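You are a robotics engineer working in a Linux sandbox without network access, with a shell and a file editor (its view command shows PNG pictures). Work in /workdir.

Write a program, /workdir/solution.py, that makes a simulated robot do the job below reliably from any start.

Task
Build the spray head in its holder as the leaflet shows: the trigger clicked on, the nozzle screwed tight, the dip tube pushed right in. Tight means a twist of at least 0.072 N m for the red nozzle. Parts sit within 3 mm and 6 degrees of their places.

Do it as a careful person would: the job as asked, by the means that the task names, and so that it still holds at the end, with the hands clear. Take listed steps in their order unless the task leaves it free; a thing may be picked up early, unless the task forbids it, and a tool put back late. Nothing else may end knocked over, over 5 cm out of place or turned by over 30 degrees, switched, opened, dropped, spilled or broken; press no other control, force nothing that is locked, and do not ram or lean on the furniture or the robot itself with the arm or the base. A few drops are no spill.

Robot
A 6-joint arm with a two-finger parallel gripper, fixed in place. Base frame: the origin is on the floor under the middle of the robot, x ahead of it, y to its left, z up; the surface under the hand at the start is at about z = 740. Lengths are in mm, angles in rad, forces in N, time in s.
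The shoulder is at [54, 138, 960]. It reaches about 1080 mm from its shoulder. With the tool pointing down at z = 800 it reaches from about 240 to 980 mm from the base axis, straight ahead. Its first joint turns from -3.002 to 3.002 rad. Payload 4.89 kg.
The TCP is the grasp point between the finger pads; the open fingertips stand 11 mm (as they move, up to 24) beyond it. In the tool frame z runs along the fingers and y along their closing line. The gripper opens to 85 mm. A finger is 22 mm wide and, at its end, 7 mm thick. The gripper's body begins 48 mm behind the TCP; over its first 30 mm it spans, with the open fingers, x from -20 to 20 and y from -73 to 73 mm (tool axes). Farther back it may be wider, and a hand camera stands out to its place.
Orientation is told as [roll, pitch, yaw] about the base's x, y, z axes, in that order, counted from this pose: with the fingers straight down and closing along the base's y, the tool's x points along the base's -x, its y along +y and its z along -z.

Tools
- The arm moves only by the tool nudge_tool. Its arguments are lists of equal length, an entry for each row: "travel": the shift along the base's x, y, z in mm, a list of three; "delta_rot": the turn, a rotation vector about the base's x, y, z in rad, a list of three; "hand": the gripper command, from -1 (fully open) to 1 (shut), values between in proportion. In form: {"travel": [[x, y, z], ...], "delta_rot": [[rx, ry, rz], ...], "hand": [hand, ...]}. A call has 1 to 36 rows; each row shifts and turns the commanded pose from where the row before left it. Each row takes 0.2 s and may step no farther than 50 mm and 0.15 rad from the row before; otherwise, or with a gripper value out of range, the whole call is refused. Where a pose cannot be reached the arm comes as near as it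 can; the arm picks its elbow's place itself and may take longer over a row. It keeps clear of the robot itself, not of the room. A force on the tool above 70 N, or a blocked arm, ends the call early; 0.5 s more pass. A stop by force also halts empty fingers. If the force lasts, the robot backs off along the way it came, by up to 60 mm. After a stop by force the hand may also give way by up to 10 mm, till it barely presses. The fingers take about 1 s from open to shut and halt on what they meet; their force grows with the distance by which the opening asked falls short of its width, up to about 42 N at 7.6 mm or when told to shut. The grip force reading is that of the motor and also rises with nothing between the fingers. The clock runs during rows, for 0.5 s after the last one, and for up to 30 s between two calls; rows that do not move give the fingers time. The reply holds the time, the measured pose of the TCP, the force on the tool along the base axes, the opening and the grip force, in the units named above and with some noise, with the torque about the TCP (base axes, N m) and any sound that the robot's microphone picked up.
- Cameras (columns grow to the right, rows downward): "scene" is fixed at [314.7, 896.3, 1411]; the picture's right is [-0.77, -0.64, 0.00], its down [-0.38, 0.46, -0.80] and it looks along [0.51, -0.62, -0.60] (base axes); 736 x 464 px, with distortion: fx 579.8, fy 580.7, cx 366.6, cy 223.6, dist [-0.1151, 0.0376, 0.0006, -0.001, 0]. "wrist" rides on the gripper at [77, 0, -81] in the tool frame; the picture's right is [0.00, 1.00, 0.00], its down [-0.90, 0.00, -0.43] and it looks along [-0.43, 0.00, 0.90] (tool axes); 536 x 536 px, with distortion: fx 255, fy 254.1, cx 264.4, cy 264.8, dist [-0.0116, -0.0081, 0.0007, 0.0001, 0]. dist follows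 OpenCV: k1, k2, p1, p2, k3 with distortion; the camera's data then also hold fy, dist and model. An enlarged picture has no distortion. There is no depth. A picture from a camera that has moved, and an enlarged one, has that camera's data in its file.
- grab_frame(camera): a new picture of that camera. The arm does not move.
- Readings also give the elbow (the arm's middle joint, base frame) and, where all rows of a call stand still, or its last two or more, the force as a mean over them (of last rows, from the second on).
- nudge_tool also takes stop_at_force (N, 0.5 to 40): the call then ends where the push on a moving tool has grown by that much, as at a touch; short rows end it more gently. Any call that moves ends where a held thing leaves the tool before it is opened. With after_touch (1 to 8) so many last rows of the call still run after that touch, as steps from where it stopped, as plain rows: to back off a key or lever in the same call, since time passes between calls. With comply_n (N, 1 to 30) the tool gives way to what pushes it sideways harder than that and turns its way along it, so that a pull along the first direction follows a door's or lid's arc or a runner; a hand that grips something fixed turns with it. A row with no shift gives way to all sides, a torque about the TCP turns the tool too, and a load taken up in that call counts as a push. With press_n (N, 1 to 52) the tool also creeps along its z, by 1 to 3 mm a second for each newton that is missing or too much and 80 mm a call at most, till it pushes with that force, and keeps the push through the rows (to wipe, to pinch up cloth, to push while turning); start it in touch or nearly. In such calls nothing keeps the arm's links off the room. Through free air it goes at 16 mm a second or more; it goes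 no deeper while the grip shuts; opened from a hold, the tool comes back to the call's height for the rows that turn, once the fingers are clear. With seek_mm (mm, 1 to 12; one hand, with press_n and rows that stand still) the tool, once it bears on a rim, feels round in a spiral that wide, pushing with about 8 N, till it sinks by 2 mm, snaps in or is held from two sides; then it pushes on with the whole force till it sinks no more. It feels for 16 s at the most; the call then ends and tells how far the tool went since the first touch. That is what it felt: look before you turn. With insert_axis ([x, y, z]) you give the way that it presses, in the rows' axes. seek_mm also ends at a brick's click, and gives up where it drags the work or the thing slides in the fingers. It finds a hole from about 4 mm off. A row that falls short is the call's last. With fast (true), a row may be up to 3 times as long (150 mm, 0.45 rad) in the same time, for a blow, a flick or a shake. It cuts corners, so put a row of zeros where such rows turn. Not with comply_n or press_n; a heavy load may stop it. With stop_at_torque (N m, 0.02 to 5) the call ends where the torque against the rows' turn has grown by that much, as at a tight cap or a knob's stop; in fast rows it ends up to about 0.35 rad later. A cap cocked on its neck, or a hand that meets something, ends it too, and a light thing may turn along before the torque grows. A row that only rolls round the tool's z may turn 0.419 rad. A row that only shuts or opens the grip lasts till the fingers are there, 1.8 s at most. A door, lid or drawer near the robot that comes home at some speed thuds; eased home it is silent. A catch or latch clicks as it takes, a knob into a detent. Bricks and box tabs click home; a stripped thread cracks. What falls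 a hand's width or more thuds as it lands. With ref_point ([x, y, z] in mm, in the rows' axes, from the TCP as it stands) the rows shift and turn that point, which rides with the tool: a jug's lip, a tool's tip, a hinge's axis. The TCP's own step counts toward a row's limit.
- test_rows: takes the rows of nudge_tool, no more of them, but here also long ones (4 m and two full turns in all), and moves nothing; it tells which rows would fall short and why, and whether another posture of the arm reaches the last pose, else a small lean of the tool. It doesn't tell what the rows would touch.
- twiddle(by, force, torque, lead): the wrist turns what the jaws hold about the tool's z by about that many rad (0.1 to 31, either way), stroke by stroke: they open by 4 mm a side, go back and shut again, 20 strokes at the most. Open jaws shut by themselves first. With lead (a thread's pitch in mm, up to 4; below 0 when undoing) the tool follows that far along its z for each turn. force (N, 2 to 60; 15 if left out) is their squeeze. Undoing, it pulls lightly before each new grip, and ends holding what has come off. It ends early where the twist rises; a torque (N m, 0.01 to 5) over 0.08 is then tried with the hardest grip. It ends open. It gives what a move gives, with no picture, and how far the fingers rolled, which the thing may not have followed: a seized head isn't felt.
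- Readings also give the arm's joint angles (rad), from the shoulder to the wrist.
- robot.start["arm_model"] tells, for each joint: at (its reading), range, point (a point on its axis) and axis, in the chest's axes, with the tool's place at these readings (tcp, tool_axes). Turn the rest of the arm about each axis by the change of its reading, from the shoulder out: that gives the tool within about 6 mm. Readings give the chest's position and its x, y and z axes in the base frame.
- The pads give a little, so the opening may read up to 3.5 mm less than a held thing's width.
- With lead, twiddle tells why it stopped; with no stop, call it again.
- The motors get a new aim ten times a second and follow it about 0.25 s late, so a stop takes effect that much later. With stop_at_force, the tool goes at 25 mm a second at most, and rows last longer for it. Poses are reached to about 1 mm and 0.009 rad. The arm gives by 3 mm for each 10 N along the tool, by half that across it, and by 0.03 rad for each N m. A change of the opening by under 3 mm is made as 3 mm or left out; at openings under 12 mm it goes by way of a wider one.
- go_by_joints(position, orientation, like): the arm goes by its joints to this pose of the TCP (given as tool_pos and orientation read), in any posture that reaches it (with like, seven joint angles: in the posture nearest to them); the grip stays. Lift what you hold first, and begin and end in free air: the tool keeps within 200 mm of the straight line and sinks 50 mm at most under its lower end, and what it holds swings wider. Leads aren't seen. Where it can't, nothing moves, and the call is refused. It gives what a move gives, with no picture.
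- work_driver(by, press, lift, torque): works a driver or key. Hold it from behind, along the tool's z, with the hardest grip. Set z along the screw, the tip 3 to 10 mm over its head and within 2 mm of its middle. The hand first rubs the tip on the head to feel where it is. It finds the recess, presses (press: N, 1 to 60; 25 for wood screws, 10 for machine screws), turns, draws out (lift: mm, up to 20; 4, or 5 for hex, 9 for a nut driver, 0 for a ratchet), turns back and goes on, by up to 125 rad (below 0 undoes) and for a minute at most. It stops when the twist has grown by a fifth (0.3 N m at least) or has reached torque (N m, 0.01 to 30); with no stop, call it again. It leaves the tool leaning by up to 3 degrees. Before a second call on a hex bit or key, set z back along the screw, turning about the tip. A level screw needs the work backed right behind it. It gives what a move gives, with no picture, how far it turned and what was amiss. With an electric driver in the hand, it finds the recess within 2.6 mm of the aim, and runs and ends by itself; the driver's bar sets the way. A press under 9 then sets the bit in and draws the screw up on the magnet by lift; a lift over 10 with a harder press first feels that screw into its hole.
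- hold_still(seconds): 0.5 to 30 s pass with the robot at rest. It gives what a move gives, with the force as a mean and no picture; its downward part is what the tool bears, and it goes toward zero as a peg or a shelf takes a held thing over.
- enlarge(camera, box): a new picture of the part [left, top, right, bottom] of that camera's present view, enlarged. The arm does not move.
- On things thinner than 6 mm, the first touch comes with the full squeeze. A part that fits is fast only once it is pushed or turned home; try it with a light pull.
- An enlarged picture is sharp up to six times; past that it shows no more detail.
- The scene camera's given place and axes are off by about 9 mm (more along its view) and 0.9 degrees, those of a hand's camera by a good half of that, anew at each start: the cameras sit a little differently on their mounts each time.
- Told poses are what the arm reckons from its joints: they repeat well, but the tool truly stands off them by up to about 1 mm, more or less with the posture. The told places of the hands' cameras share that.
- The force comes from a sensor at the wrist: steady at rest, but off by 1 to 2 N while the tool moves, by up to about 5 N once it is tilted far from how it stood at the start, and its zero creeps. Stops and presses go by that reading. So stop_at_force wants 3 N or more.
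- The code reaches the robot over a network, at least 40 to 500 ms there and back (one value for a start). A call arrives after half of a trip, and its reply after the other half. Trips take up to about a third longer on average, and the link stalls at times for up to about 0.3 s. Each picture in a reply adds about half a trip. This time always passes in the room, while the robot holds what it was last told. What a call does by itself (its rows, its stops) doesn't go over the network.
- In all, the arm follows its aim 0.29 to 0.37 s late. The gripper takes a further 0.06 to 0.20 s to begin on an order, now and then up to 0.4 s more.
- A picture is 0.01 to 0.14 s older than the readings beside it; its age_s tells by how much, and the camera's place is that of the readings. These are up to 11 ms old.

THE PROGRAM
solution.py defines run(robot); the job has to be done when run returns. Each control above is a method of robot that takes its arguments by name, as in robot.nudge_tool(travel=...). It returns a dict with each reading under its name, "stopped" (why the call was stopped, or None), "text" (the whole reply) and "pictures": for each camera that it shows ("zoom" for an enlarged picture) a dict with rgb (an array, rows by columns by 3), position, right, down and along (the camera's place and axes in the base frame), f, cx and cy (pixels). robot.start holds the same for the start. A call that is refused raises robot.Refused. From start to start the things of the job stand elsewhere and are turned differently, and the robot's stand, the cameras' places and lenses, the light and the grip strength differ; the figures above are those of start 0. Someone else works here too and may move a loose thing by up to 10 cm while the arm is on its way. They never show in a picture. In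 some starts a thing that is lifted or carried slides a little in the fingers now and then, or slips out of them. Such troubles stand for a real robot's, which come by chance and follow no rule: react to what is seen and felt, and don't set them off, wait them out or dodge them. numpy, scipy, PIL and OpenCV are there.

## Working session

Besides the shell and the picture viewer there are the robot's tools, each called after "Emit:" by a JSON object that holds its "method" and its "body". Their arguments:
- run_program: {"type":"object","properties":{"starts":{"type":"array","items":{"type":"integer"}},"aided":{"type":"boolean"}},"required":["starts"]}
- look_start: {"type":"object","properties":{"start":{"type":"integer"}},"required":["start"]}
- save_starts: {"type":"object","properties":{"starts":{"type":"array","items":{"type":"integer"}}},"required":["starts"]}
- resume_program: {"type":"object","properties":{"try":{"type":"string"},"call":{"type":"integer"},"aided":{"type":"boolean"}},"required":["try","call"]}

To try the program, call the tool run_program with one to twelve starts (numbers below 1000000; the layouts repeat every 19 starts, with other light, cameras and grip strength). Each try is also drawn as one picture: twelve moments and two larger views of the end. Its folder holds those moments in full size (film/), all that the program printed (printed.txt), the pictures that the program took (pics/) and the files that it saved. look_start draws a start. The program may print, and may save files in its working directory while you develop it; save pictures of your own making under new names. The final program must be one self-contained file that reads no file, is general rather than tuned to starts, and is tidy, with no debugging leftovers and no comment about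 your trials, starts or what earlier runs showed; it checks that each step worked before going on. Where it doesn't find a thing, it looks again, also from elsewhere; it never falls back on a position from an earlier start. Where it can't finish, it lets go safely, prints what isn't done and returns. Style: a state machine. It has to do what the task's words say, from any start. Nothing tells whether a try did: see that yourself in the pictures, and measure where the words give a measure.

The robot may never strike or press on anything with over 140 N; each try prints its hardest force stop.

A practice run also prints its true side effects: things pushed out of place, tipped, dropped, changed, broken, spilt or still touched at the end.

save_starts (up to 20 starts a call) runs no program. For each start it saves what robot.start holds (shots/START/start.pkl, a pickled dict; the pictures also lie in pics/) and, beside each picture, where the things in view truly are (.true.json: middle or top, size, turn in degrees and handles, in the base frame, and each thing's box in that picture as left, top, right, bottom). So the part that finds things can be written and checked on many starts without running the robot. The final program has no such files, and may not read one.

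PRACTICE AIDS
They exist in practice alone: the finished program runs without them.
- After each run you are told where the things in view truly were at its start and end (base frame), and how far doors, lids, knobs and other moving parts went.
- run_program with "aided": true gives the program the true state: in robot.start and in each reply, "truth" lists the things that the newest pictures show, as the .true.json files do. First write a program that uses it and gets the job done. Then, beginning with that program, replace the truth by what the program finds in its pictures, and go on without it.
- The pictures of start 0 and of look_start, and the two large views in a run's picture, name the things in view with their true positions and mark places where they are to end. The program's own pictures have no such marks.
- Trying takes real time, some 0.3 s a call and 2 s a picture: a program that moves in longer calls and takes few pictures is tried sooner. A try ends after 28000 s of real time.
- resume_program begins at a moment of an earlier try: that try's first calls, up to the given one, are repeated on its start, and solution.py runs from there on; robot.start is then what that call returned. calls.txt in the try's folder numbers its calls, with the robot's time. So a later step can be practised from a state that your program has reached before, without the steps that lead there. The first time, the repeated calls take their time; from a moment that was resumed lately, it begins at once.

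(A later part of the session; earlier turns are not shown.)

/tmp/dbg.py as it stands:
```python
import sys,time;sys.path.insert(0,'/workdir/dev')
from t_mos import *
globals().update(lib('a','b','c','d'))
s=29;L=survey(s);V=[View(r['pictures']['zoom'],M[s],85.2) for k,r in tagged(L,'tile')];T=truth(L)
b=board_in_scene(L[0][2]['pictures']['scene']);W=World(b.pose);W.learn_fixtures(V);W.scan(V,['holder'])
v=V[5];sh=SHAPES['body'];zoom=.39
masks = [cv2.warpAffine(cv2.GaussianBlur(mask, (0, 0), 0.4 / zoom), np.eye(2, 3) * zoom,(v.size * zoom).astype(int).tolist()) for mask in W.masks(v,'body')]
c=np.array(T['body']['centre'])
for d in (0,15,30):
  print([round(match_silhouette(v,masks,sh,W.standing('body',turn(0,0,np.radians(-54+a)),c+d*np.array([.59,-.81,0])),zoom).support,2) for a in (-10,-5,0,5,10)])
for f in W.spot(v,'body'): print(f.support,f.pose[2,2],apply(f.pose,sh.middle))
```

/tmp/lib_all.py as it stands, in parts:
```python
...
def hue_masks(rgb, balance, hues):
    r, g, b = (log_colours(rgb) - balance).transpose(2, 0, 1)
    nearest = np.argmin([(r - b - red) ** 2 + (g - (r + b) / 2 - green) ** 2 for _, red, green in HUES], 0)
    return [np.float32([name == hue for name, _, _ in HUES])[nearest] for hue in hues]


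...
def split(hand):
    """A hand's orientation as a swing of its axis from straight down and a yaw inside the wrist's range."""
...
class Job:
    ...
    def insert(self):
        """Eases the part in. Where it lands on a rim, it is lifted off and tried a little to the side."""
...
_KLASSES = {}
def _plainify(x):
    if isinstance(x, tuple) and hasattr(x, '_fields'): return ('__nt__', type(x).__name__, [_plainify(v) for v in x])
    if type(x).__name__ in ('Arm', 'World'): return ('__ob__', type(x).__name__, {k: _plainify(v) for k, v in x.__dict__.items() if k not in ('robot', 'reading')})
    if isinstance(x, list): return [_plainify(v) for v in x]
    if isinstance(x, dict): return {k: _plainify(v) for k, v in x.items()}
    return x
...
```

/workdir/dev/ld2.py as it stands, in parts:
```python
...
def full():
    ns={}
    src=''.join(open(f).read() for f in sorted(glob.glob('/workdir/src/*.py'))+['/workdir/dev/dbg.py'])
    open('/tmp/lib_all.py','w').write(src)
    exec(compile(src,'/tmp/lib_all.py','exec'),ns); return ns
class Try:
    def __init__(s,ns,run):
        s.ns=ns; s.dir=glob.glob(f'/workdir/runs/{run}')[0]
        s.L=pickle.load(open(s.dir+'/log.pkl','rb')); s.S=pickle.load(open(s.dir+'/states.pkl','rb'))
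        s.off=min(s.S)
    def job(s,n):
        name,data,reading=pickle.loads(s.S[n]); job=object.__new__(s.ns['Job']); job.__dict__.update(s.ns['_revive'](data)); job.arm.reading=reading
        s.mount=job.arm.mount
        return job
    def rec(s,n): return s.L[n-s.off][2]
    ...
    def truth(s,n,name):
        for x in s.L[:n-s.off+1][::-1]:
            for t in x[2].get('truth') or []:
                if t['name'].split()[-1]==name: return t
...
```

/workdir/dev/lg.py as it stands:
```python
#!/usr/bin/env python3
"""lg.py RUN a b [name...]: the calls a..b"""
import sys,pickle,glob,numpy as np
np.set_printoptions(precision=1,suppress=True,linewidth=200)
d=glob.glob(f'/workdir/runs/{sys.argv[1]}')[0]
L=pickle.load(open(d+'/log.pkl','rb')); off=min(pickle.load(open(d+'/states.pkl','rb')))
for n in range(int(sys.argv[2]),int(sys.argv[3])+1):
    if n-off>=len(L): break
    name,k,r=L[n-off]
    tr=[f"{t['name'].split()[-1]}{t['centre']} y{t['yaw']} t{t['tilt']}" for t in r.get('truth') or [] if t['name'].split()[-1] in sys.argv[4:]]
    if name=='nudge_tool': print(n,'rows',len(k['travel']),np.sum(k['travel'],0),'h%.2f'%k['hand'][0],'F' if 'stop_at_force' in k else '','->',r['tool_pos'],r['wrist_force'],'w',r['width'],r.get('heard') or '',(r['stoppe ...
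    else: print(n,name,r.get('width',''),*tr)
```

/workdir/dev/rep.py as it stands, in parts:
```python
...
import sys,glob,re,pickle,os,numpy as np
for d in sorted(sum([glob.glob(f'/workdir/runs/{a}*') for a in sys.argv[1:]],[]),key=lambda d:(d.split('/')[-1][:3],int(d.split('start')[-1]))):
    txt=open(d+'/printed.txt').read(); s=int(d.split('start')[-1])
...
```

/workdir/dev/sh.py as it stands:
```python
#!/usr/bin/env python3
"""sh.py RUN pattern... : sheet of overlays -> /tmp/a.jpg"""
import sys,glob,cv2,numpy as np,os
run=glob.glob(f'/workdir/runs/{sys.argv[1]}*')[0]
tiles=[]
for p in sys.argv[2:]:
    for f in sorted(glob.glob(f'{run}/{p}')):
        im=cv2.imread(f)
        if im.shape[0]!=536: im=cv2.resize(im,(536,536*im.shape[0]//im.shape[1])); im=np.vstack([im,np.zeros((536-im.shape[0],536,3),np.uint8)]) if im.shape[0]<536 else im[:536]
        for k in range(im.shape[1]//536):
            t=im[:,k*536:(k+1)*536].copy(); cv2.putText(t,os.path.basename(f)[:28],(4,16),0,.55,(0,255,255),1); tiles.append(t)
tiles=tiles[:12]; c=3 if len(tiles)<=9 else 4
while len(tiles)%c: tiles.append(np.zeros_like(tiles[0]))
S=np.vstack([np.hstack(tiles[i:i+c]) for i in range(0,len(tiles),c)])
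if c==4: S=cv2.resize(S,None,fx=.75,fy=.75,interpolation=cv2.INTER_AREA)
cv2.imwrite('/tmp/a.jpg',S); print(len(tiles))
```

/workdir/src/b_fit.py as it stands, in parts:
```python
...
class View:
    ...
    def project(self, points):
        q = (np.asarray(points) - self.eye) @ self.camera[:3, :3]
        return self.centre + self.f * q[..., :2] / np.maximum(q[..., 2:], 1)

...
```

```bash
cd /workdir; python3 dev/lg.py 022_start43 263 268 nozzle; echo; python3 dev/lg.py 022_start48 90 94 spring; echo; python3 dev/lg.py 022_start44 132 137 piston body; echo;  python3 dev/lg.py 022_start46 367 370 tube holder body; grep -E "^\[(36[0-9]|38[0-9])\]" runs/022_start46/printed.txt | cut -c1-200; python3 dev/sh.py 022_start46 'ov*_364_*' 'ov*_385_*'
```

```text
263 rows 2 [ 1.   0.2 -0.1] h0.06  -> [741.8, 57.1, 796.0] [1.7, 0.2, 0.6] w 40.0   nozzle[728.0, 58.0, 750.0] y89.0 t90
264 rows 1 [0. 0. 0.] h0.30  -> [741.8, 57.1, 796.0] [1.4, 0.1, 0.4] w 30.0   nozzle[728.0, 58.0, 750.0] y89.0 t90
265 rows 12 [  0.    0.  -31.8] h0.30 F -> [741.7, 57.5, 764.6] [1.4, 0.4, 2.5] w 30.0   nozzle[728.0, 58.0, 750.0] y89.0 t90
266 rows 1 [0.  0.  0.5] h0.30  -> [741.7, 57.5, 764.6] [1.4, 0.5, 2.8] w 30.0   nozzle[728.0, 58.0, 750.0] y89.0 t90
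267 rows 21 [ 0.  0. 80.] h0.30 F -> [741.3, 57.4, 844.5] [1.5, -0.1, 0.7] w 30.0   nozzle[728.0, 58.0, 750.0] y89.0 t90
268 rows 1 [ 0.   0.  -0.1] h0.30  -> [741.4, 57.4, 844.3] [1.2, 0.4, 0.5] w 30.0   nozzle[728.0, 58.0, 750.0] y89.0 t90

90 rows 2 [0.1 0.1 0. ] h0.29  -> [457.7, 72.5, 796.7] [-1.6, -1.1, -1.2] w 29.7   spring[438.0, 71.0, 756.0] y-47.0 t0
91 rows 1 [0. 0. 0.] h0.53  -> [457.7, 72.5, 796.7] [-1.8, -1.0, -1.0] w 19.6   spring[438.0, 71.0, 756.0] y-47.0 t0
92 rows 9 [  0.   0. -24.] h0.53 F -> [458.1, 72.5, 773.7] [-1.3, -1.5, 2.3] w 19.6   spring[438.0, 71.0, 756.0] y-47.0 t0
93 rows 1 [0.  0.  0.8] h0.53  -> [458.0, 72.5, 773.7] [-1.0, -1.6, 0.2] w 19.6   spring[438.0, 71.0, 756.0] y-47.0 t0
94 rows 21 [ 0.  0. 80.] h0.53 F -> [457.6, 72.6, 853.3] [-1.1, -0.9, -1.7] w 19.6   spring[438.0, 71.0, 756.0] y-47.0 t0

132 rows 9 [-149.5  159.9   76.1] h1.00  -> [591.7, 318.5, 888.2] [0.3, -0.4, -1.8] w 15.2   body[592.0, 320.0, 809.0] y36.0 t0 piston[591.0, 318.0, 862.0] y3.0 t2
133 rows 10 [  0.   0. -25.] h1.00 F -> [592.0, 318.3, 863.5] [-0.1, 0.2, 0.3] w 15.2   body[592.0, 320.0, 809.0] y36.0 t0 piston[591.0, 318.0, 837.0] y3.0 t2
134 rows 1 [ 0.   0.  -0.1] h1.00  -> [592.0, 318.3, 863.7] [-0.3, 0.5, 0.2] w 15.2   body[592.0, 320.0, 809.0] y36.0 t0 piston[591.0, 318.0, 837.0] y3.0 t2
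135 rows 13 [ 0.  0. 45.] h1.00 F -> [591.7, 318.4, 908.1] [0.1, -0.8, -0.6] w 15.2   body[592.0, 320.0, 809.0] y36.0 t0 piston[591.0, 318.0, 882.0] y3.0 t2
136 rows 5 [114.3  61.    9.6] h1.00  -> [706.2, 379.8, 917.5] [0.2, -1.0, -0.9] w 15.2   body[592.0, 320.0, 809.0] y36.0 t0 piston[705.0, 380.0, 891.0] y-5.0 t2
137 enlarge  body[592.0, 320.0, 809.0] y36.0 t0 piston[705.0, 380.0, 891.0] y-5.0 t2

367 rows 1 [-0.   0.  -1.3] h1.00  -> [711.8, 299.0, 813.1] [-0.4, -0.6, 2.5] w 6.0   holder[699.0, 351.0, 772.0] y-78.0 t0 body[689.0, 402.0, 809.0] y-77.0 t0 tube[717.0, 273.0, 792.0] y-79.0 t1
368 rows 1 [0.  0.  1.2] h1.00  -> [711.5, 299.0, 812.9] [0.1, -0.5, 0.6] w 6.0   holder[699.0, 351.0, 772.0] y-78.0 t0 body[689.0, 402.0, 809.0] y-77.0 t0 tube[717.0, 273.0, 792.0] y-79.0 t0
369 rows 21 [ 0.  0. 80.] h1.00 F -> [712.1, 298.9, 893.3] [0.2, -0.5, -0.5] w 6.0   holder[699.0, 351.0, 772.0] y-78.0 t0 body[689.0, 402.0, 809.0] y-77.0 t0 tube[717.0, 273.0, 872.0] y-79.0 t0
370 rows 12 [61.4 78.4 25. ] h1.00  -> [773.3, 377.5, 918.0] [0.3, -0.9, -0.4] w 6.0   holder[699.0, 351.0, 772.0] y-78.0 t0 body[689.0, 402.0, 809.0] y-77.0 t0 tube[749.0, 368.0, 897.0] y-160.0 t1
[364] in hand tube 0.74 [-1.16  0.03  0.  ] [ 0.  0. -0.]
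[364] in hand tube 0.59 [0.05 0.11 1.94] [ 0.01 -0.03  0.  ]
[364] confirm holder False 0.75 [ 0.34  0.11 -0.  ] -0.003
[364] line up [ 0.49 -1.05  0.  ] [-0.  0. -0.]
[366]   stopped: stopped in row 28: the force on the tool changed by as much as was asked; the commanded pose now lies on the row's line, as far along as the tool got
[368] STATE recover tube t=781
[369] STATE find tube t=786
[381] in hand tube 0.67 [1.23 0.02 0.  ] [ 0.01  0.   -0.  ]
[381] in hand tube 0.69 [1.19 0.06 1.92] [ 0.01 -0.03  0.  ]
[381] confirm holder False 0.78 [-0.06  0.41 -0.  ] 0.001
[381] line up [-0.05  1.67 -0.  ] [-0.    0.01  0.  ]
[385] in hand tube 0.67 [-0.03 -0.01 -0.  ] [0.01 0.   0.  ]
[385] in hand tube 0.71 [-0.05  0.09  1.94] [ 0.01 -0.03  0.  ]
[385] confirm holder False 0.79 [ 0.13  0.39 -0.  ] -0.003
[385] line up [ 0.09  0.36 -0.  ] [-0.    0.01 -0.  ]
[387]   stopped: stopped in row 28: the force on the tool changed by as much as was asked; the commanded pose now lies on the row's line, as far along as the tool got
[389] STATE recover tube t=823
6
```

View /tmp/a.jpg

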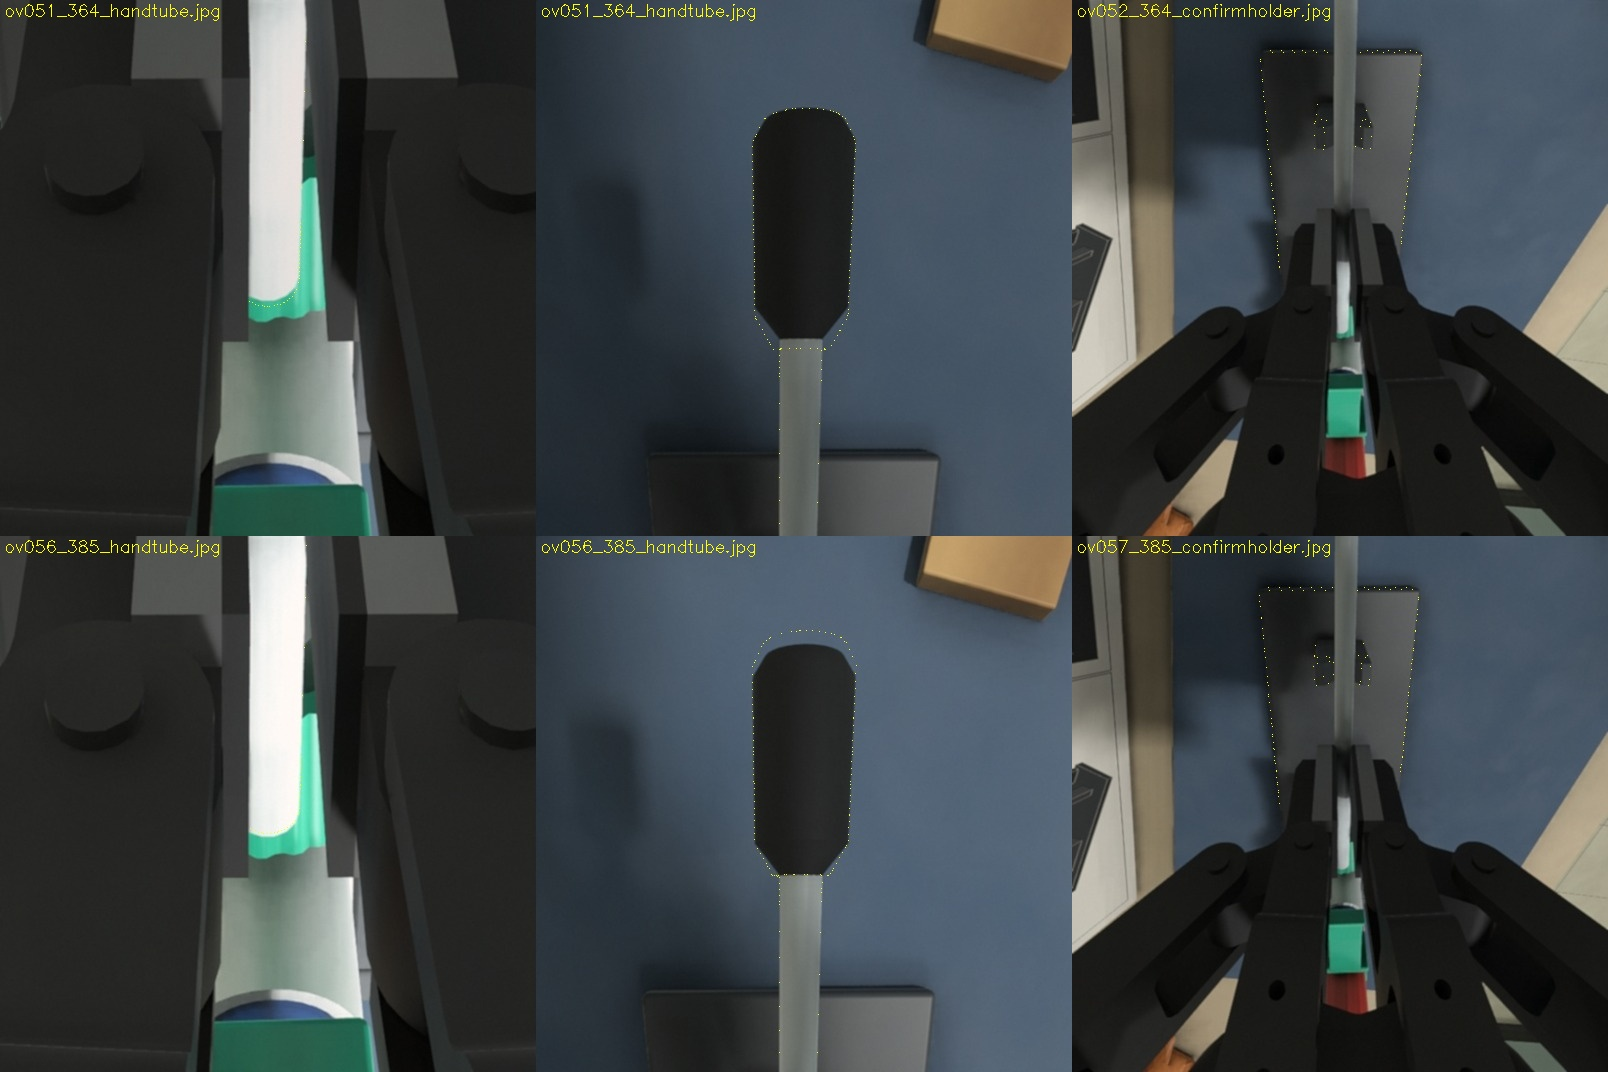

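```bash
cd /workdir; sed -n '/STATE find tube/,$p' runs/022_start39/printed.txt | cut -c1-210 | head -90; python3 dev/sh.py 022_start39 'ov*_28[0-9]_*' 'ov*_29[0-9]_*' 'ov*_37[0-9]_*'
```

```text
[250] STATE find tube t=474
[257] study tube [] ['0.88/-0.09/0.7', '0.92/-0.09/0.6', '0.56/0.06/-4.4', '0.93/-0.09/0.7', '0.50/0.17/-19.5', '0.91/-0.09/0.7']
[257]   levelled [486.88   8.75 769.6 ] x->-101.2 z[ 0.694  0.714 -0.092] middle [539.65  63.   762.6 ] TRUE [539.0, 62.0, 762.0] yaw 46.0 tilt 5
[257] STATE plan tube t=482
[257] plan False 3 5.65 15 [505.57  27.97 787.97] x->45.8 z[-0.064 -0.066 -0.996] 6.894 [695.31 471.   773.15] x->-150.0 z[-0.023 -0.013 -1.   ]
[257] STATE pick tube t=482
[260] confirm tube False 0.93 [-0.09  0.22 -0.  ] 0.0
[260] line up [-0.1   0.23 -0.  ] [ 0. -0.  0.]
[264] gripped 6.0 32.5 [-0.1 -0.5 -0.2] [0.05, -0.01, 0.01]
[265] STATE put_down tube t=508
[269]   stopped: stopped in row 10: the force on the tool changed by as much as was asked; the commanded pose now lies on the row's line, as far along as the tool got
[271] put down [0.6  0.01 1.75]
[274] STATE find tube t=531
[281] study tube [] ['0.81/0.03/2.3', '0.69/-0.05/-3.6', '0.68/-0.05/-3.4', '0.81/0.03/2.2', '0.81/0.02/2.2']
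[281]   levelled [688.35 467.53 753.99] x->132.6 z[-0.868 -0.496  0.026] middle [622.4  429.82 755.97] TRUE [653.0, 447.0, 754.0] yaw -150.0 tilt 2
[281] STATE plan tube t=537
[281] plan True 1 6.895 15 [646.3  443.49 776.02] x->-150.2 z[-0.023 -0.013 -1.   ] 6.35 [-20.77  -0.    49.  ] x->87.1 z[ 1.  0. -0.]
[281] STATE pick tube t=537
[284] confirm tube False 0.49 [ 0.06 -0.24  0.  ] -0.004
[284] line up [-0.03 -0.09  0.  ] [ 0. -0. -0.]
[288] gripped 6.0 32.0 [-0.7 -0.4  0.2] [0.07, -0.11, 0.0]
[289] STATE carry tube t=556
[294] in hand tube 0.19 [-3.32  0.39  0.  ] [ 0.    0.   -0.01]
[294] in hand tube 0.21 [ 3.88 -0.24 -1.33] [-0.    0.1  -0.02]
setback: the tube has slid in the fingers
[294] STATE recover tube t=564
[296] STATE find tube t=571
[303] study holder [] ['0.43/1.00/-0.0', '0.79/1.00/-0.0', '0.79/1.00/-0.0', '0.43/1.00/-0.0', '0.44/1.00/-0.0', '0.78/1.00/-0.2']
[303]   levelled [586.78 299.82 748.43] x->125.2 z[-0.  0.  1.] middle [586.78 299.82 771.33] TRUE [587.0, 299.0, 772.0] yaw 125.0 tilt 0
[303] STATE replan tube t=578
[303] STATE carry tube t=578
[308] in hand tube 0.17 [-1.63 -0.2  -0.  ] [-0.    0.   -0.02]
[308] in hand tube 0.24 [-4.64  0.19  4.3 ] [ 0.01 -0.04 -0.02]
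setback: the tube has slid in the fingers
[308] STATE recover tube t=591
[309] STATE find tube t=596
[316] study holder [] ['0.45/1.00/-0.0', '0.81/1.00/-0.0', '0.81/1.00/-0.0', '0.45/1.00/-0.0', '0.25/1.00/-0.0', '0.46/1.00/-0.0', '0.82/1.00/-0.3']
[316]   levelled [586.86 299.74 748.65] x->125.1 z[-0.  0.  1.] middle [586.86 299.74 771.55] TRUE [587.0, 299.0, 772.0] yaw 125.0 tilt 0
[316] STATE replan tube t=604
[316] STATE put_down tube t=604
[319] put down [-0.09 -0.56  7.93]
[322] STATE find tube t=621
[329] study tube [] ['0.52/0.14/-10.8', '0.79/0.02/1.4']
[329]   levelled [747.4  501.03 753.28] x->136.4 z[-0.869 -0.494  0.025] middle [681.37 463.45 755.14] TRUE [681.0, 463.0, 754.0] yaw -150.0 tilt 2
[329] STATE plan tube t=627
[329] plan True 1 6.902 15 [705.27 477.05 775.24] x->-150.4 z[-0.021 -0.012 -1.   ] 6.352 [-20.77  -0.    49.  ] x->87.9 z[ 1.  0. -0.]
[329] STATE pick tube t=627
[332] confirm tube False 0.87 [-1.11 -0.94 -0.  ] -0.001
[332] line up [-1.12 -0.91 -0.  ] [-0.  0. -0.]
[334] confirm tube False 0.85 [ 0.21  0.09 -0.  ] 0.0
[334] line up [ 0.22  0.08 -0.  ] [-0.  0.  0.]
[338] gripped 6.0 32.3 [ 0.1 -0.1  0.6] [0.01, 0.01, 0.03]
[339] STATE carry tube t=644
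[344] in hand tube 0.67 [ 0.42  0.01 -0.  ] [ 0.  0. -0.]
[344] in hand tube 0.69 [0.29 0.08 2.57] [ 0.01 -0.04 -0.  ]
[344] confirm holder False 0.84 [-0.31 -0.71  0.  ] -0.008
[344] line up [ 0.15 -0.9  -0.  ] [ 0.   -0.   -0.01]
[346] STATE insert tube t=661
[348] insert 0 0 False out 3.05 [-1.9  1.1  2.1]
[348] STATE push_tube tube t=669
[349] press [ 0.5 -0.3 -0.1] 0.373 [-2.7  1.   2.3] [0.04, 0.06, 0.07] 6.0
[350] press [ 0.9 -1.7 -0.1] -0.569 [-0.9  1.1  2.6] [0.1, 0.02, 0.0] 6.0
[351] press [ 1.4 -2.  -0.2] 0.038 [-2.4  0.8  2.3] [0.07, 0.05, 0.07] 6.0
[352] press [ 1.9 -2.9  0.1] -0.677 [-1.   0.9  2.3] [0.13, 0.01, -0.01] 6.0
[353] press [ 2.3 -3.1  0.1] -0.013 [-2.6  0.6  2.3] [0.12, 0.05, 0.05] 6.0
[354] press [ 2.6 -3.9  0. ] 0.468 [-3.3  0.7  2.7] [0.15, 0.02, -0.02] 6.0
[355] press [ 3.  -4.7 -0.1] 0.335 [-3.5  0.4  2.7] [0.15, 0.01, -0.01] 6.0
[356] press [ 3.5 -5.4 -0.3] 0.897 [-4.2  0.6  2.6] [0.15, -0.03, -0.02] 6.0
[357] press [ 3.9 -6.1  0. ] 0.948 [-4.   0.8  2.5] [0.09, -0.02, -0.02] 6.0
[358] press [ 4.4 -6.2  0. ] 2.156 [-5.4  1.3  2.9] [0.11, 0.01, 0.03] 6.0
[359] press [ 4.6 -6.9  0. ] 1.992 [-4.1  2.   2.8] [0.12, -0.03, -0.03] 6.0
[360] press [ 5.  -7.9  0.1] 2.491 [-4.4  2.4  2.9] [0.09, -0.05, -0.04] 6.0
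[361] press [ 5.2 -8.4  0.2] 2.77 [-4.6  2.6  2.9] [0.09, -0.02, -0.04] 6.0
[362] press [ 6.6 -9.3  0.1] -0.013 [-2.6  0.6  2.5] [0.06, -0.03, 0.07] 6.0
[363] STATE release tube t=686
[366] STATE inspect tube t=692
[372] base 0.749 [0.79 0.49 0.  ] 0.007
[372] AFTER tube 0.878 0.732 [-0.82 -0.63] [-8.15] 0.027 False TRUE [565.0, 332.0, 790.0] yaw 126.0 tilt 23 TRUE [645.0, 276.0, 785.0] yaw 151.0 tilt 120
[378] base 0.732 [ 0.2   0.16 -0.  ] -0.003
[378] AFTER tube 0.723 0.541 [-0.7  -0.42] [-14.23] 0.022 False TRUE [565.0, 332.0, 790.0] yaw 126.0 tilt 23 TRUE [645.0, 276.0, 785.0] yaw 151.0 tilt 120
setback: the tube is not home
[378] STATE plan tube t=706
[378] plan True 1 4.4 15 [577.33 315.57 810.95] x->125.4 z[ 0.042 -0.059 -0.997] 6.351 [-20.77  -0.    49.  ] x->-98.2 z[1. 0. 0.]
[378] STATE pick tube t=706
[381] confirm tube False 0.82 [-0.07 -0.51 -0.  ] 0.008
[381] line up [-0.41 -0.75 -0.  ] [0.   0.   0.01]
[385] gripped 6.0 32.4 [-0.2 -0.4  0.2] [0.08, -0.04, 0.02]
[387] STATE carry tube t=728
[392] in hand tube 0.53 [-0.25 -0.1  -0.  ] [ 0.  0. -0.]
[392] in hand tube 0.71 [-3.9   0.02  0.74] [ 0.    0.03 -0.  ]
12
```

View /tmp/a.jpg

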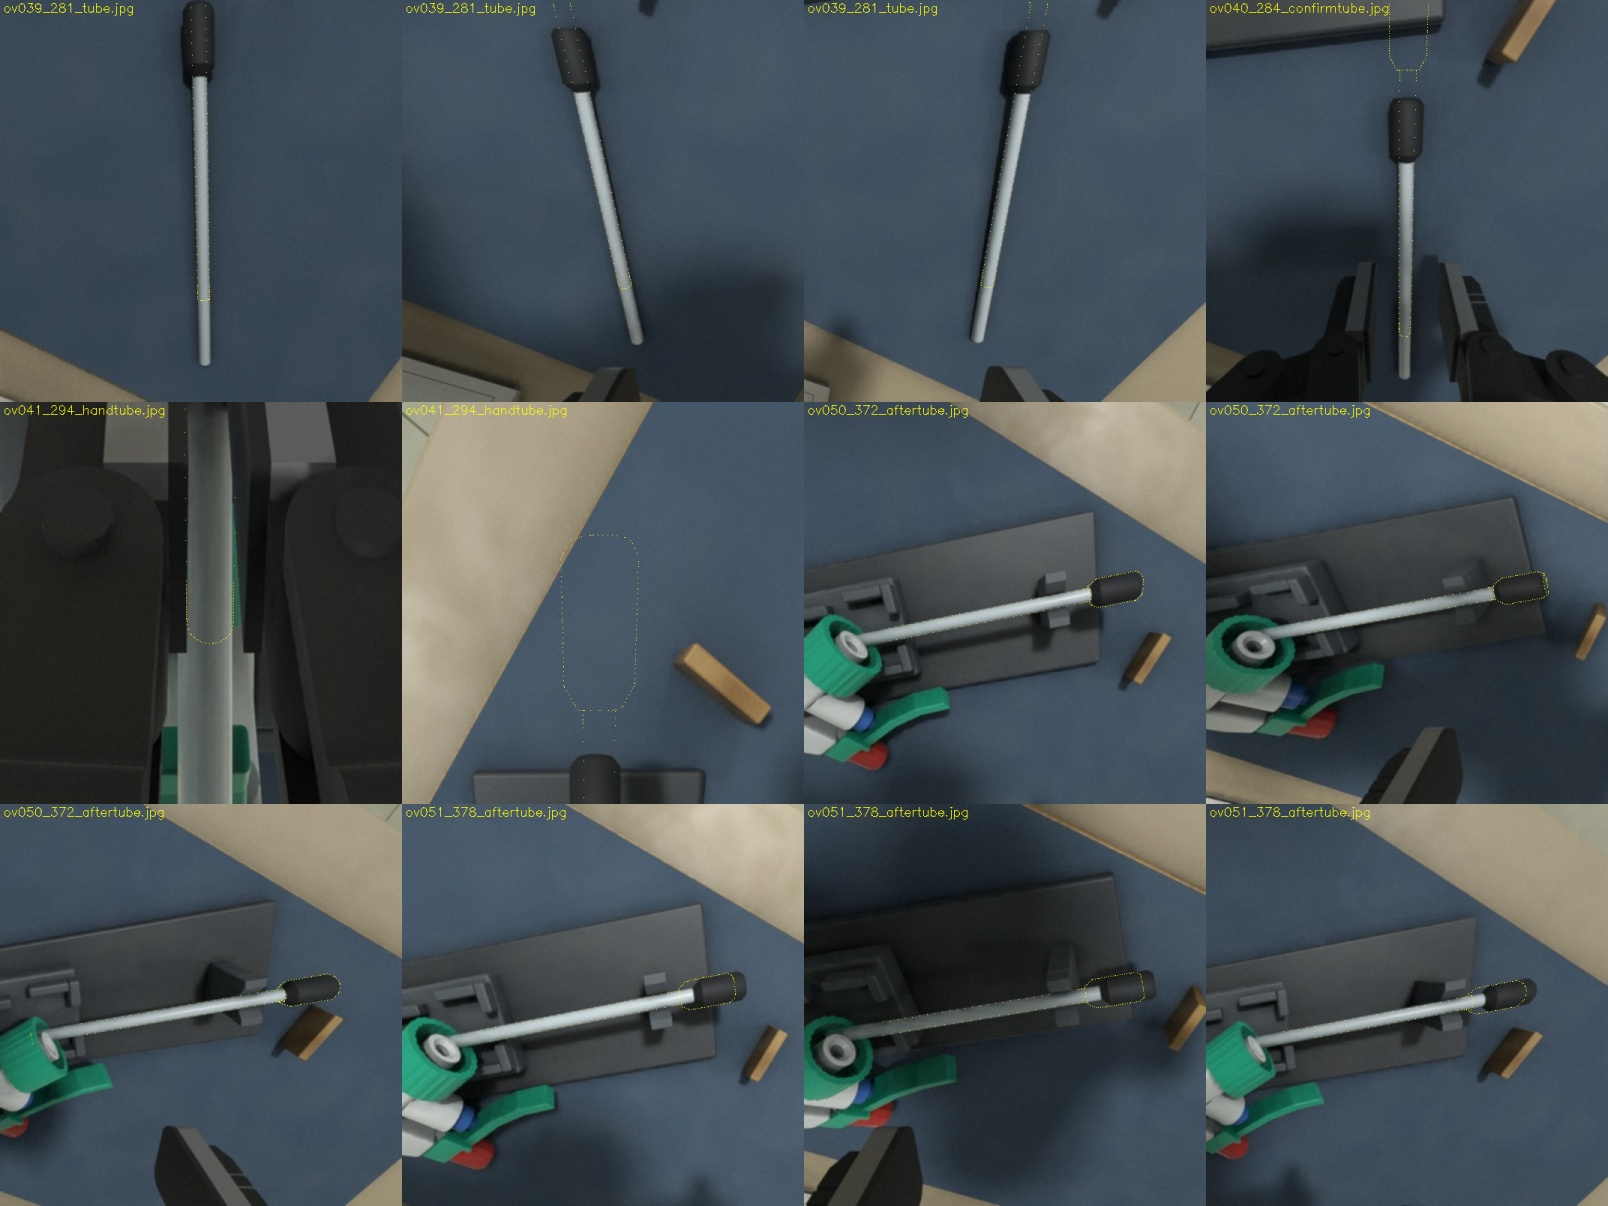

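```bash
cd /workdir; python3 dev/lg.py 022_start39 289 296 body; python3 dev/lg.py 022_start39 304 309 body;  python3 dev/lg.py 022_start39 340 348 body; sed -n '/STATE find trigger/,/STATE find pin/p' runs/022_start45/printed.txt | grep -E "plan |confirm|setback|in hand|levelled trig|put down" | cut -c1-200 | head -50; python3 dev/sh.py 022_start45 'ov*_183_*' 'ov*_230_*'  'ov*_154_*' 'ov*_405_*' 'ov*_40[0-4]_*'
```

```text
289 rows 3 [ 0.  0. 25.] h1.00  -> [646.6, 443.4, 801.3] [-0.5, -0.4, -1.0] w 6.0   body[616.0, 257.0, 809.0] y126.0 t0
290 rows 22 [ -89.  -101.3   74. ] h1.00  -> [557.8, 341.9, 875.3] [0.3, -0.1, 0.7] w 6.0   body[616.0, 257.0, 809.0] y126.0 t0
291 rows 10 [  0.   0. -25.] h1.00 F -> [557.9, 341.9, 850.4] [-0.4, 0.1, 2.1] w 6.0   body[615.0, 258.0, 810.0] y126.0 t3
292 enlarge  body[615.0, 258.0, 810.0] y126.0 t3
293 enlarge  body[615.0, 258.0, 810.0] y126.0 t3
294 enlarge  body[615.0, 258.0, 810.0] y126.0 t3
295 rows 16 [ 0.   0.  58.3] h1.00 F -> [557.3, 341.7, 908.8] [-0.3, 0.1, -0.7] w 6.0   body[616.0, 256.0, 809.0] y126.0 t0
296 rows 1 [0.  0.  0.4] h1.00  -> [557.3, 341.7, 908.7] [-0.2, 0.0, -1.0] w 6.0   body[616.0, 256.0, 809.0] y126.0 t0
304 rows 15 [-81.1 124.8 -25.3] h1.00  -> [557.0, 342.2, 875.1] [-0.1, -0.5, -0.5] w 6.0   body[616.0, 256.0, 809.0] y126.0 t0
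305 rows 10 [  0.   0. -25.] h1.00 F -> [557.5, 342.2, 850.3] [0.0, 0.3, 0.0] w 6.0   body[616.0, 256.0, 809.0] y126.0 t0
306 enlarge  body[616.0, 256.0, 809.0] y126.0 t0
307 enlarge  body[616.0, 256.0, 809.0] y126.0 t0
308 enlarge  body[616.0, 256.0, 809.0] y126.0 t0
309 rows 16 [ 0.   0.  58.4] h1.00 F -> [557.0, 342.5, 908.7] [-0.4, -0.4, -0.7] w 6.0   body[616.0, 256.0, 809.0] y126.0 t0
340 rows 22 [-147.4 -134.1   74.9] h1.00  -> [556.9, 342.4, 875.4] [0.2, -0.6, 0.4] w 6.0   body[640.0, 277.0, 786.0] y135.0 t127
341 rows 10 [  0.  -0. -25.] h1.00 F -> [557.1, 342.5, 850.3] [-0.2, -0.4, 0.1] w 6.0   body[640.0, 277.0, 786.0] y135.0 t127
342 enlarge  body[640.0, 277.0, 786.0] y135.0 t127
343 enlarge  body[640.0, 277.0, 786.0] y135.0 t127
344 enlarge  body[640.0, 277.0, 786.0] y135.0 t127
345 rows 2 [ 0.2 -1.   0. ] h1.00  -> [557.2, 341.4, 850.3] [-0.5, -0.3, -0.2] w 6.0   body[640.0, 277.0, 786.0] y135.0 t127
346 rows 28 [  0.   0. -40.] h1.00 F -> [557.1, 341.0, 811.3] [-1.0, -0.5, 1.8] w 6.0   body[640.0, 277.0, 786.0] y135.0 t127
347 rows 2 [0. 0. 0.] h1.00  -> [557.1, 341.0, 811.3] [-0.6, -0.3, 1.8] w 6.0   body[640.0, 277.0, 786.0] y135.0 t127
348 rows 29 [ 15.6 -22.6   0. ] h1.00 F -> [572.6, 318.9, 811.0] [-1.9, 1.1, 2.1] w 6.0   body[642.0, 274.0, 785.0] y141.0 t127
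[154] STATE plan trigger t=329
setback: there is no room to grip the trigger
[163] STATE plan trigger t=345
setback: there is no room to grip the trigger
[172] STATE plan trigger t=361
[172] plan True 1 3.463 32.2 [704.24 662.6  779.71] x->-54.9 z[-0.212  0.285 -0.935] 3.51 [-8.   -0.   27.58] x->0.0 z[ 0. -0. -1.]
[175] confirm trigger False 0.88 [ 0.52 -0.5   0.  ] -0.001
[183] in hand trigger 0.78 [-0.41 -0.1   0.  ] [ 0. -0. -0.]
[183] in hand trigger 0.83 [-1.3   0.04  1.77] [ 0.01 -0.03 -0.  ]
[183] confirm body True 0.0 [0. 0. 0.] 0.0
setback: the body has moved
[191] STATE replan trigger t=404
[194] in hand trigger 0.82 [0.01 0.01 0.  ] [0. 0. 0.]
[194] in hand trigger 0.88 [-0.4   0.03  0.88] [ 0.01 -0.01 -0.  ]
[194] confirm body True 0.0 [0. 0. 0.] 0.0
setback: the body has moved
[202] STATE replan trigger t=429
[207] put down [-0.08  0.33  5.79]
[219] STATE plan trigger t=462
[219] plan True 1 5.808 32.2 [750.28 235.7  780.2 ] x->180.0 z[ 0.363 -0.003 -0.932] 3.508 [-8.   -0.   27.58] x->0.0 z[ 0. -0. -1.]
[222] confirm trigger False 0.89 [-0.99  0.02 -0.  ] 0.001
[230] in hand trigger 0.76 [ 0.34 -0.27  0.  ] [-0.01  0.   -0.  ]
[230] in hand trigger 0.84 [-0.6  -0.15  2.15] [-0.01 -0.02 -0.01]
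[230] confirm body True 0.0 [0. 0. 0.] 0.0
setback: the body has moved
[238] STATE replan trigger t=505
[241] in hand trigger 0.68 [0.05 0.06 0.  ] [-0.  0. -0.]
[241] in hand trigger 0.84 [-0.41  0.09  1.13] [ 0.   -0.01 -0.  ]
[241] confirm body True 0.0 [0. 0. 0.] 0.0
setback: the body has moved
[249] STATE replan trigger t=531
[254] put down [ 0.09 -0.44  1.23]
[266] STATE plan trigger t=563
[266] plan True 1 5.806 32.2 [748.23 235.01 779.95] x->179.9 z[ 0.363 -0.001 -0.932] 3.508 [-8.   -0.   27.58] x->0.0 z[ 0.  0. -1.]
[269] confirm trigger False 0.92 [-0.59  0.14  0.  ] 0.001
[277] in hand trigger 0.76 [ 0.05 -0.13  0.  ] [-0.01 -0.   -0.  ]
[277] in hand trigger 0.83 [-0.64 -0.02  1.75] [-0.01 -0.01 -0.  ]
[277] confirm body True 0.0 [0. 0. 0.] 0.0
setback: the body has moved
[285] STATE replan trigger t=608
[288] in hand trigger 0.8 [ 0.   -0.05  0.  ] [0. 0. 0.]
[288] in hand trigger 0.8 [-0.14  0.    0.74] [-0.01  0.01  0.  ]
[288] confirm body True 0.0 [0. 0. 0.] 0.0
setback: the body has moved
[296] STATE replan trigger t=632
[301] put down [-0.08 -0.38  3.83]
[313] STATE plan trigger t=664
[313] plan True 1 5.816 32.2 [749.65 235.33 779.7 ] x->-179.4 z[ 0.362 -0.003 -0.932] 3.508 [-8.    0.   27.58] x->0.0 z[ 0.  0. -1.]
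[316] confirm trigger False 0.9 [-0.62  0.01  0.  ] -0.0
[324] in hand trigger 0.61 [ 2.34 -0.22  0.  ] [ 0.    0.   -0.01]
12
```

View /tmp/a.jpg

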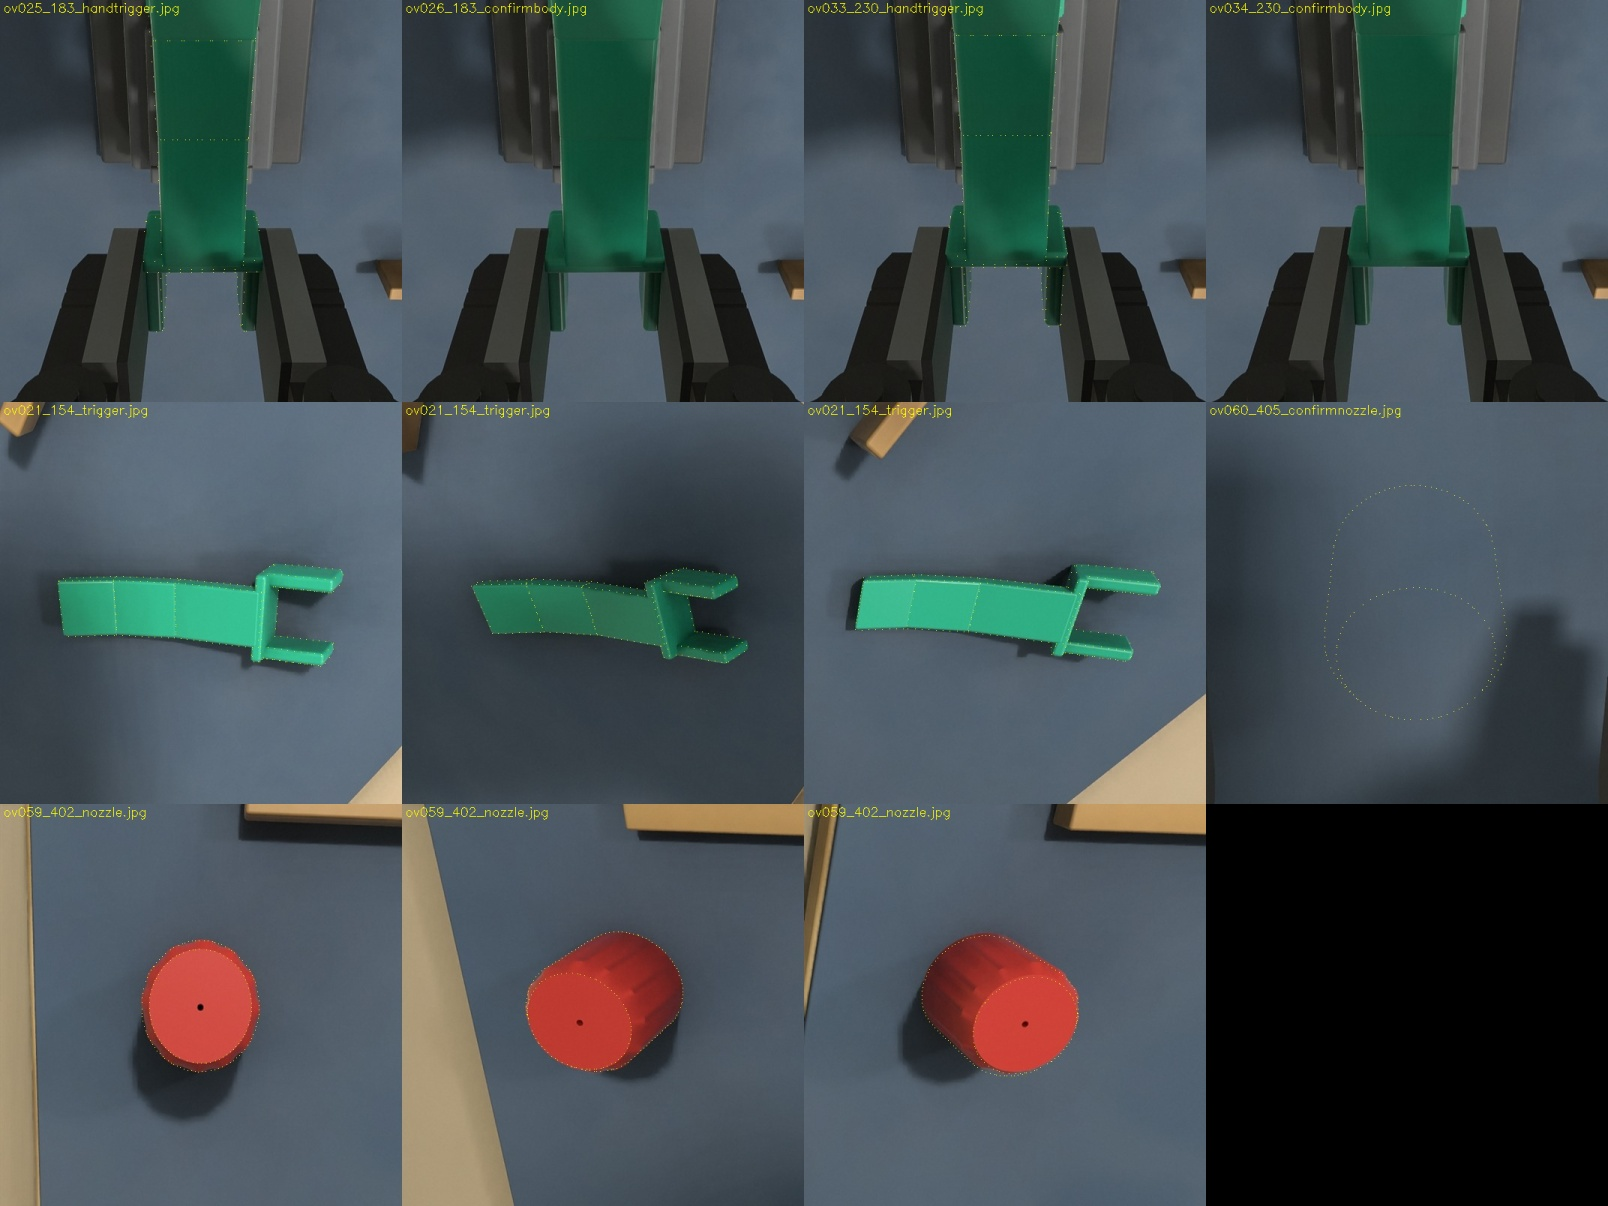

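```bash
cd /workdir; mkdir -p data; cat > dev/mkdata.py <<'E'
#!/usr/bin/env python3
"""mkdata.py RUNGLOB...: saves the study triples to data/"""
import sys,re,glob,pickle,os,cv2,numpy as np
sys.path.insert(0,'/workdir/dev')
from ld2 import *
ns=full()
for d in sorted(sum([glob.glob(f'/workdir/runs/{a}') for a in sys.argv[1:]],[])):
    if not os.path.exists(d+'/states.pkl'): continue
    T=Try(ns,os.path.basename(d))
    txt=open(d+('/debug.txt' if os.path.exists(d+'/debug.txt') else '/printed.txt')).read()
    for m in re.finditer(r'\[(\d+)\] study (\w+) \[(.*?)\]',txt):
        n,name,close=int(m[1]),m[2],bool(m[3])
        en=[k for k in range(T.off+1,n+1) if T.L[k-T.off][0]=='enlarge'][-(6 if close else 4):]
        ks=[en[1],en[2],en[4 if close else 3]]
        s=max(k for k in T.S if k<en[0]); job=T.job(s)
        pics=[]
        for k in ks+[en[0]]:
            p=dict(T.rec(k)['pictures']['zoom']); p['rgb']=cv2.imencode('.png',np.asarray(p['rgb']))[1]
            pics.append((p,[x[2]['width'] for x in T.L[:k-T.off+1] if 'width' in x[2]][-1]))
        pickle.dump(dict(name=name,pics=pics,mount=job.arm.mount,world=ns['_plainify'](job.world),truth=T.truth(n,name),built=job.built),open(f'/workdir/data/{name}_{os.path.basename(d).replace("_start","s")}_{n}.pkl','wb'))
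E
python3 dev/mkdata.py '022_*' '021_*' '020_*' '019_*' '016_*' ; ls data | sed 's/_.*//' | sort | uniq -c; du -sh data
cat > dev/ds.py <<'E'
import sys,glob,pickle,os,cv2,numpy as np
sys.path.insert(0,'/workdir/dev')
from ld2 import *
ns=full()
def case(f):
    D=pickle.load(open(f,'rb')); views=[]
    for p,w in D['pics']:
        p=dict(p); p['rgb']=cv2.imdecode(p['rgb'],1); views.append(ns['View'](p,D['mount'],w))
    world=ns['_revive'](D['world'])
    return D['name'],world,views[:3],views[3],D['truth'],D['built']
def files(*pats): return sorted(sum([glob.glob(f'/workdir/data/{p}') for p in pats],[]))
def sheet(tiles,c,out='/tmp/a.jpg',k=1):
    tiles=list(tiles)
    while len(tiles)%c: tiles.append(np.zeros_like(tiles[0]))
    S=np.vstack([np.hstack(tiles[i:i+c]) for i in range(0,len(tiles),c)])
    cv2.imwrite(out,cv2.resize(S,None,fx=k,fy=k,interpolation=cv2.INTER_AREA),[1,90])
E
python3 - <<'E'
import sys; sys.path.insert(0,'/workdir/dev')
from ds import *
globals().update(ns)
tiles=[];seen=set()
for f in files('spring*'):
    name,w,views,wide,t,b=case(f)
    key=(f.split('_')[1],tuple(t['centre']))
    if key in seen: continue
    seen.add(key)
    v=views[1]; u=v.project(np.array(t['centre']))
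    x,y=np.clip(u,110,426).astype(int)
    m=hue_masks(v.rgb,w.balance,['grey'])[0]
    tiles+= [v.rgb[y-110:y+110,x-110:x+110,::-1],np.dstack([np.uint8(m*255)]*3)[y-110:y+110,x-110:x+110]]
print(len(tiles)); sheet(tiles,8)
E
```

```text
     15 body
     59 holder
     22 nozzle
     11 pin
     21 piston
     33 spring
     22 trigger
     40 tube
277M	data
36
```

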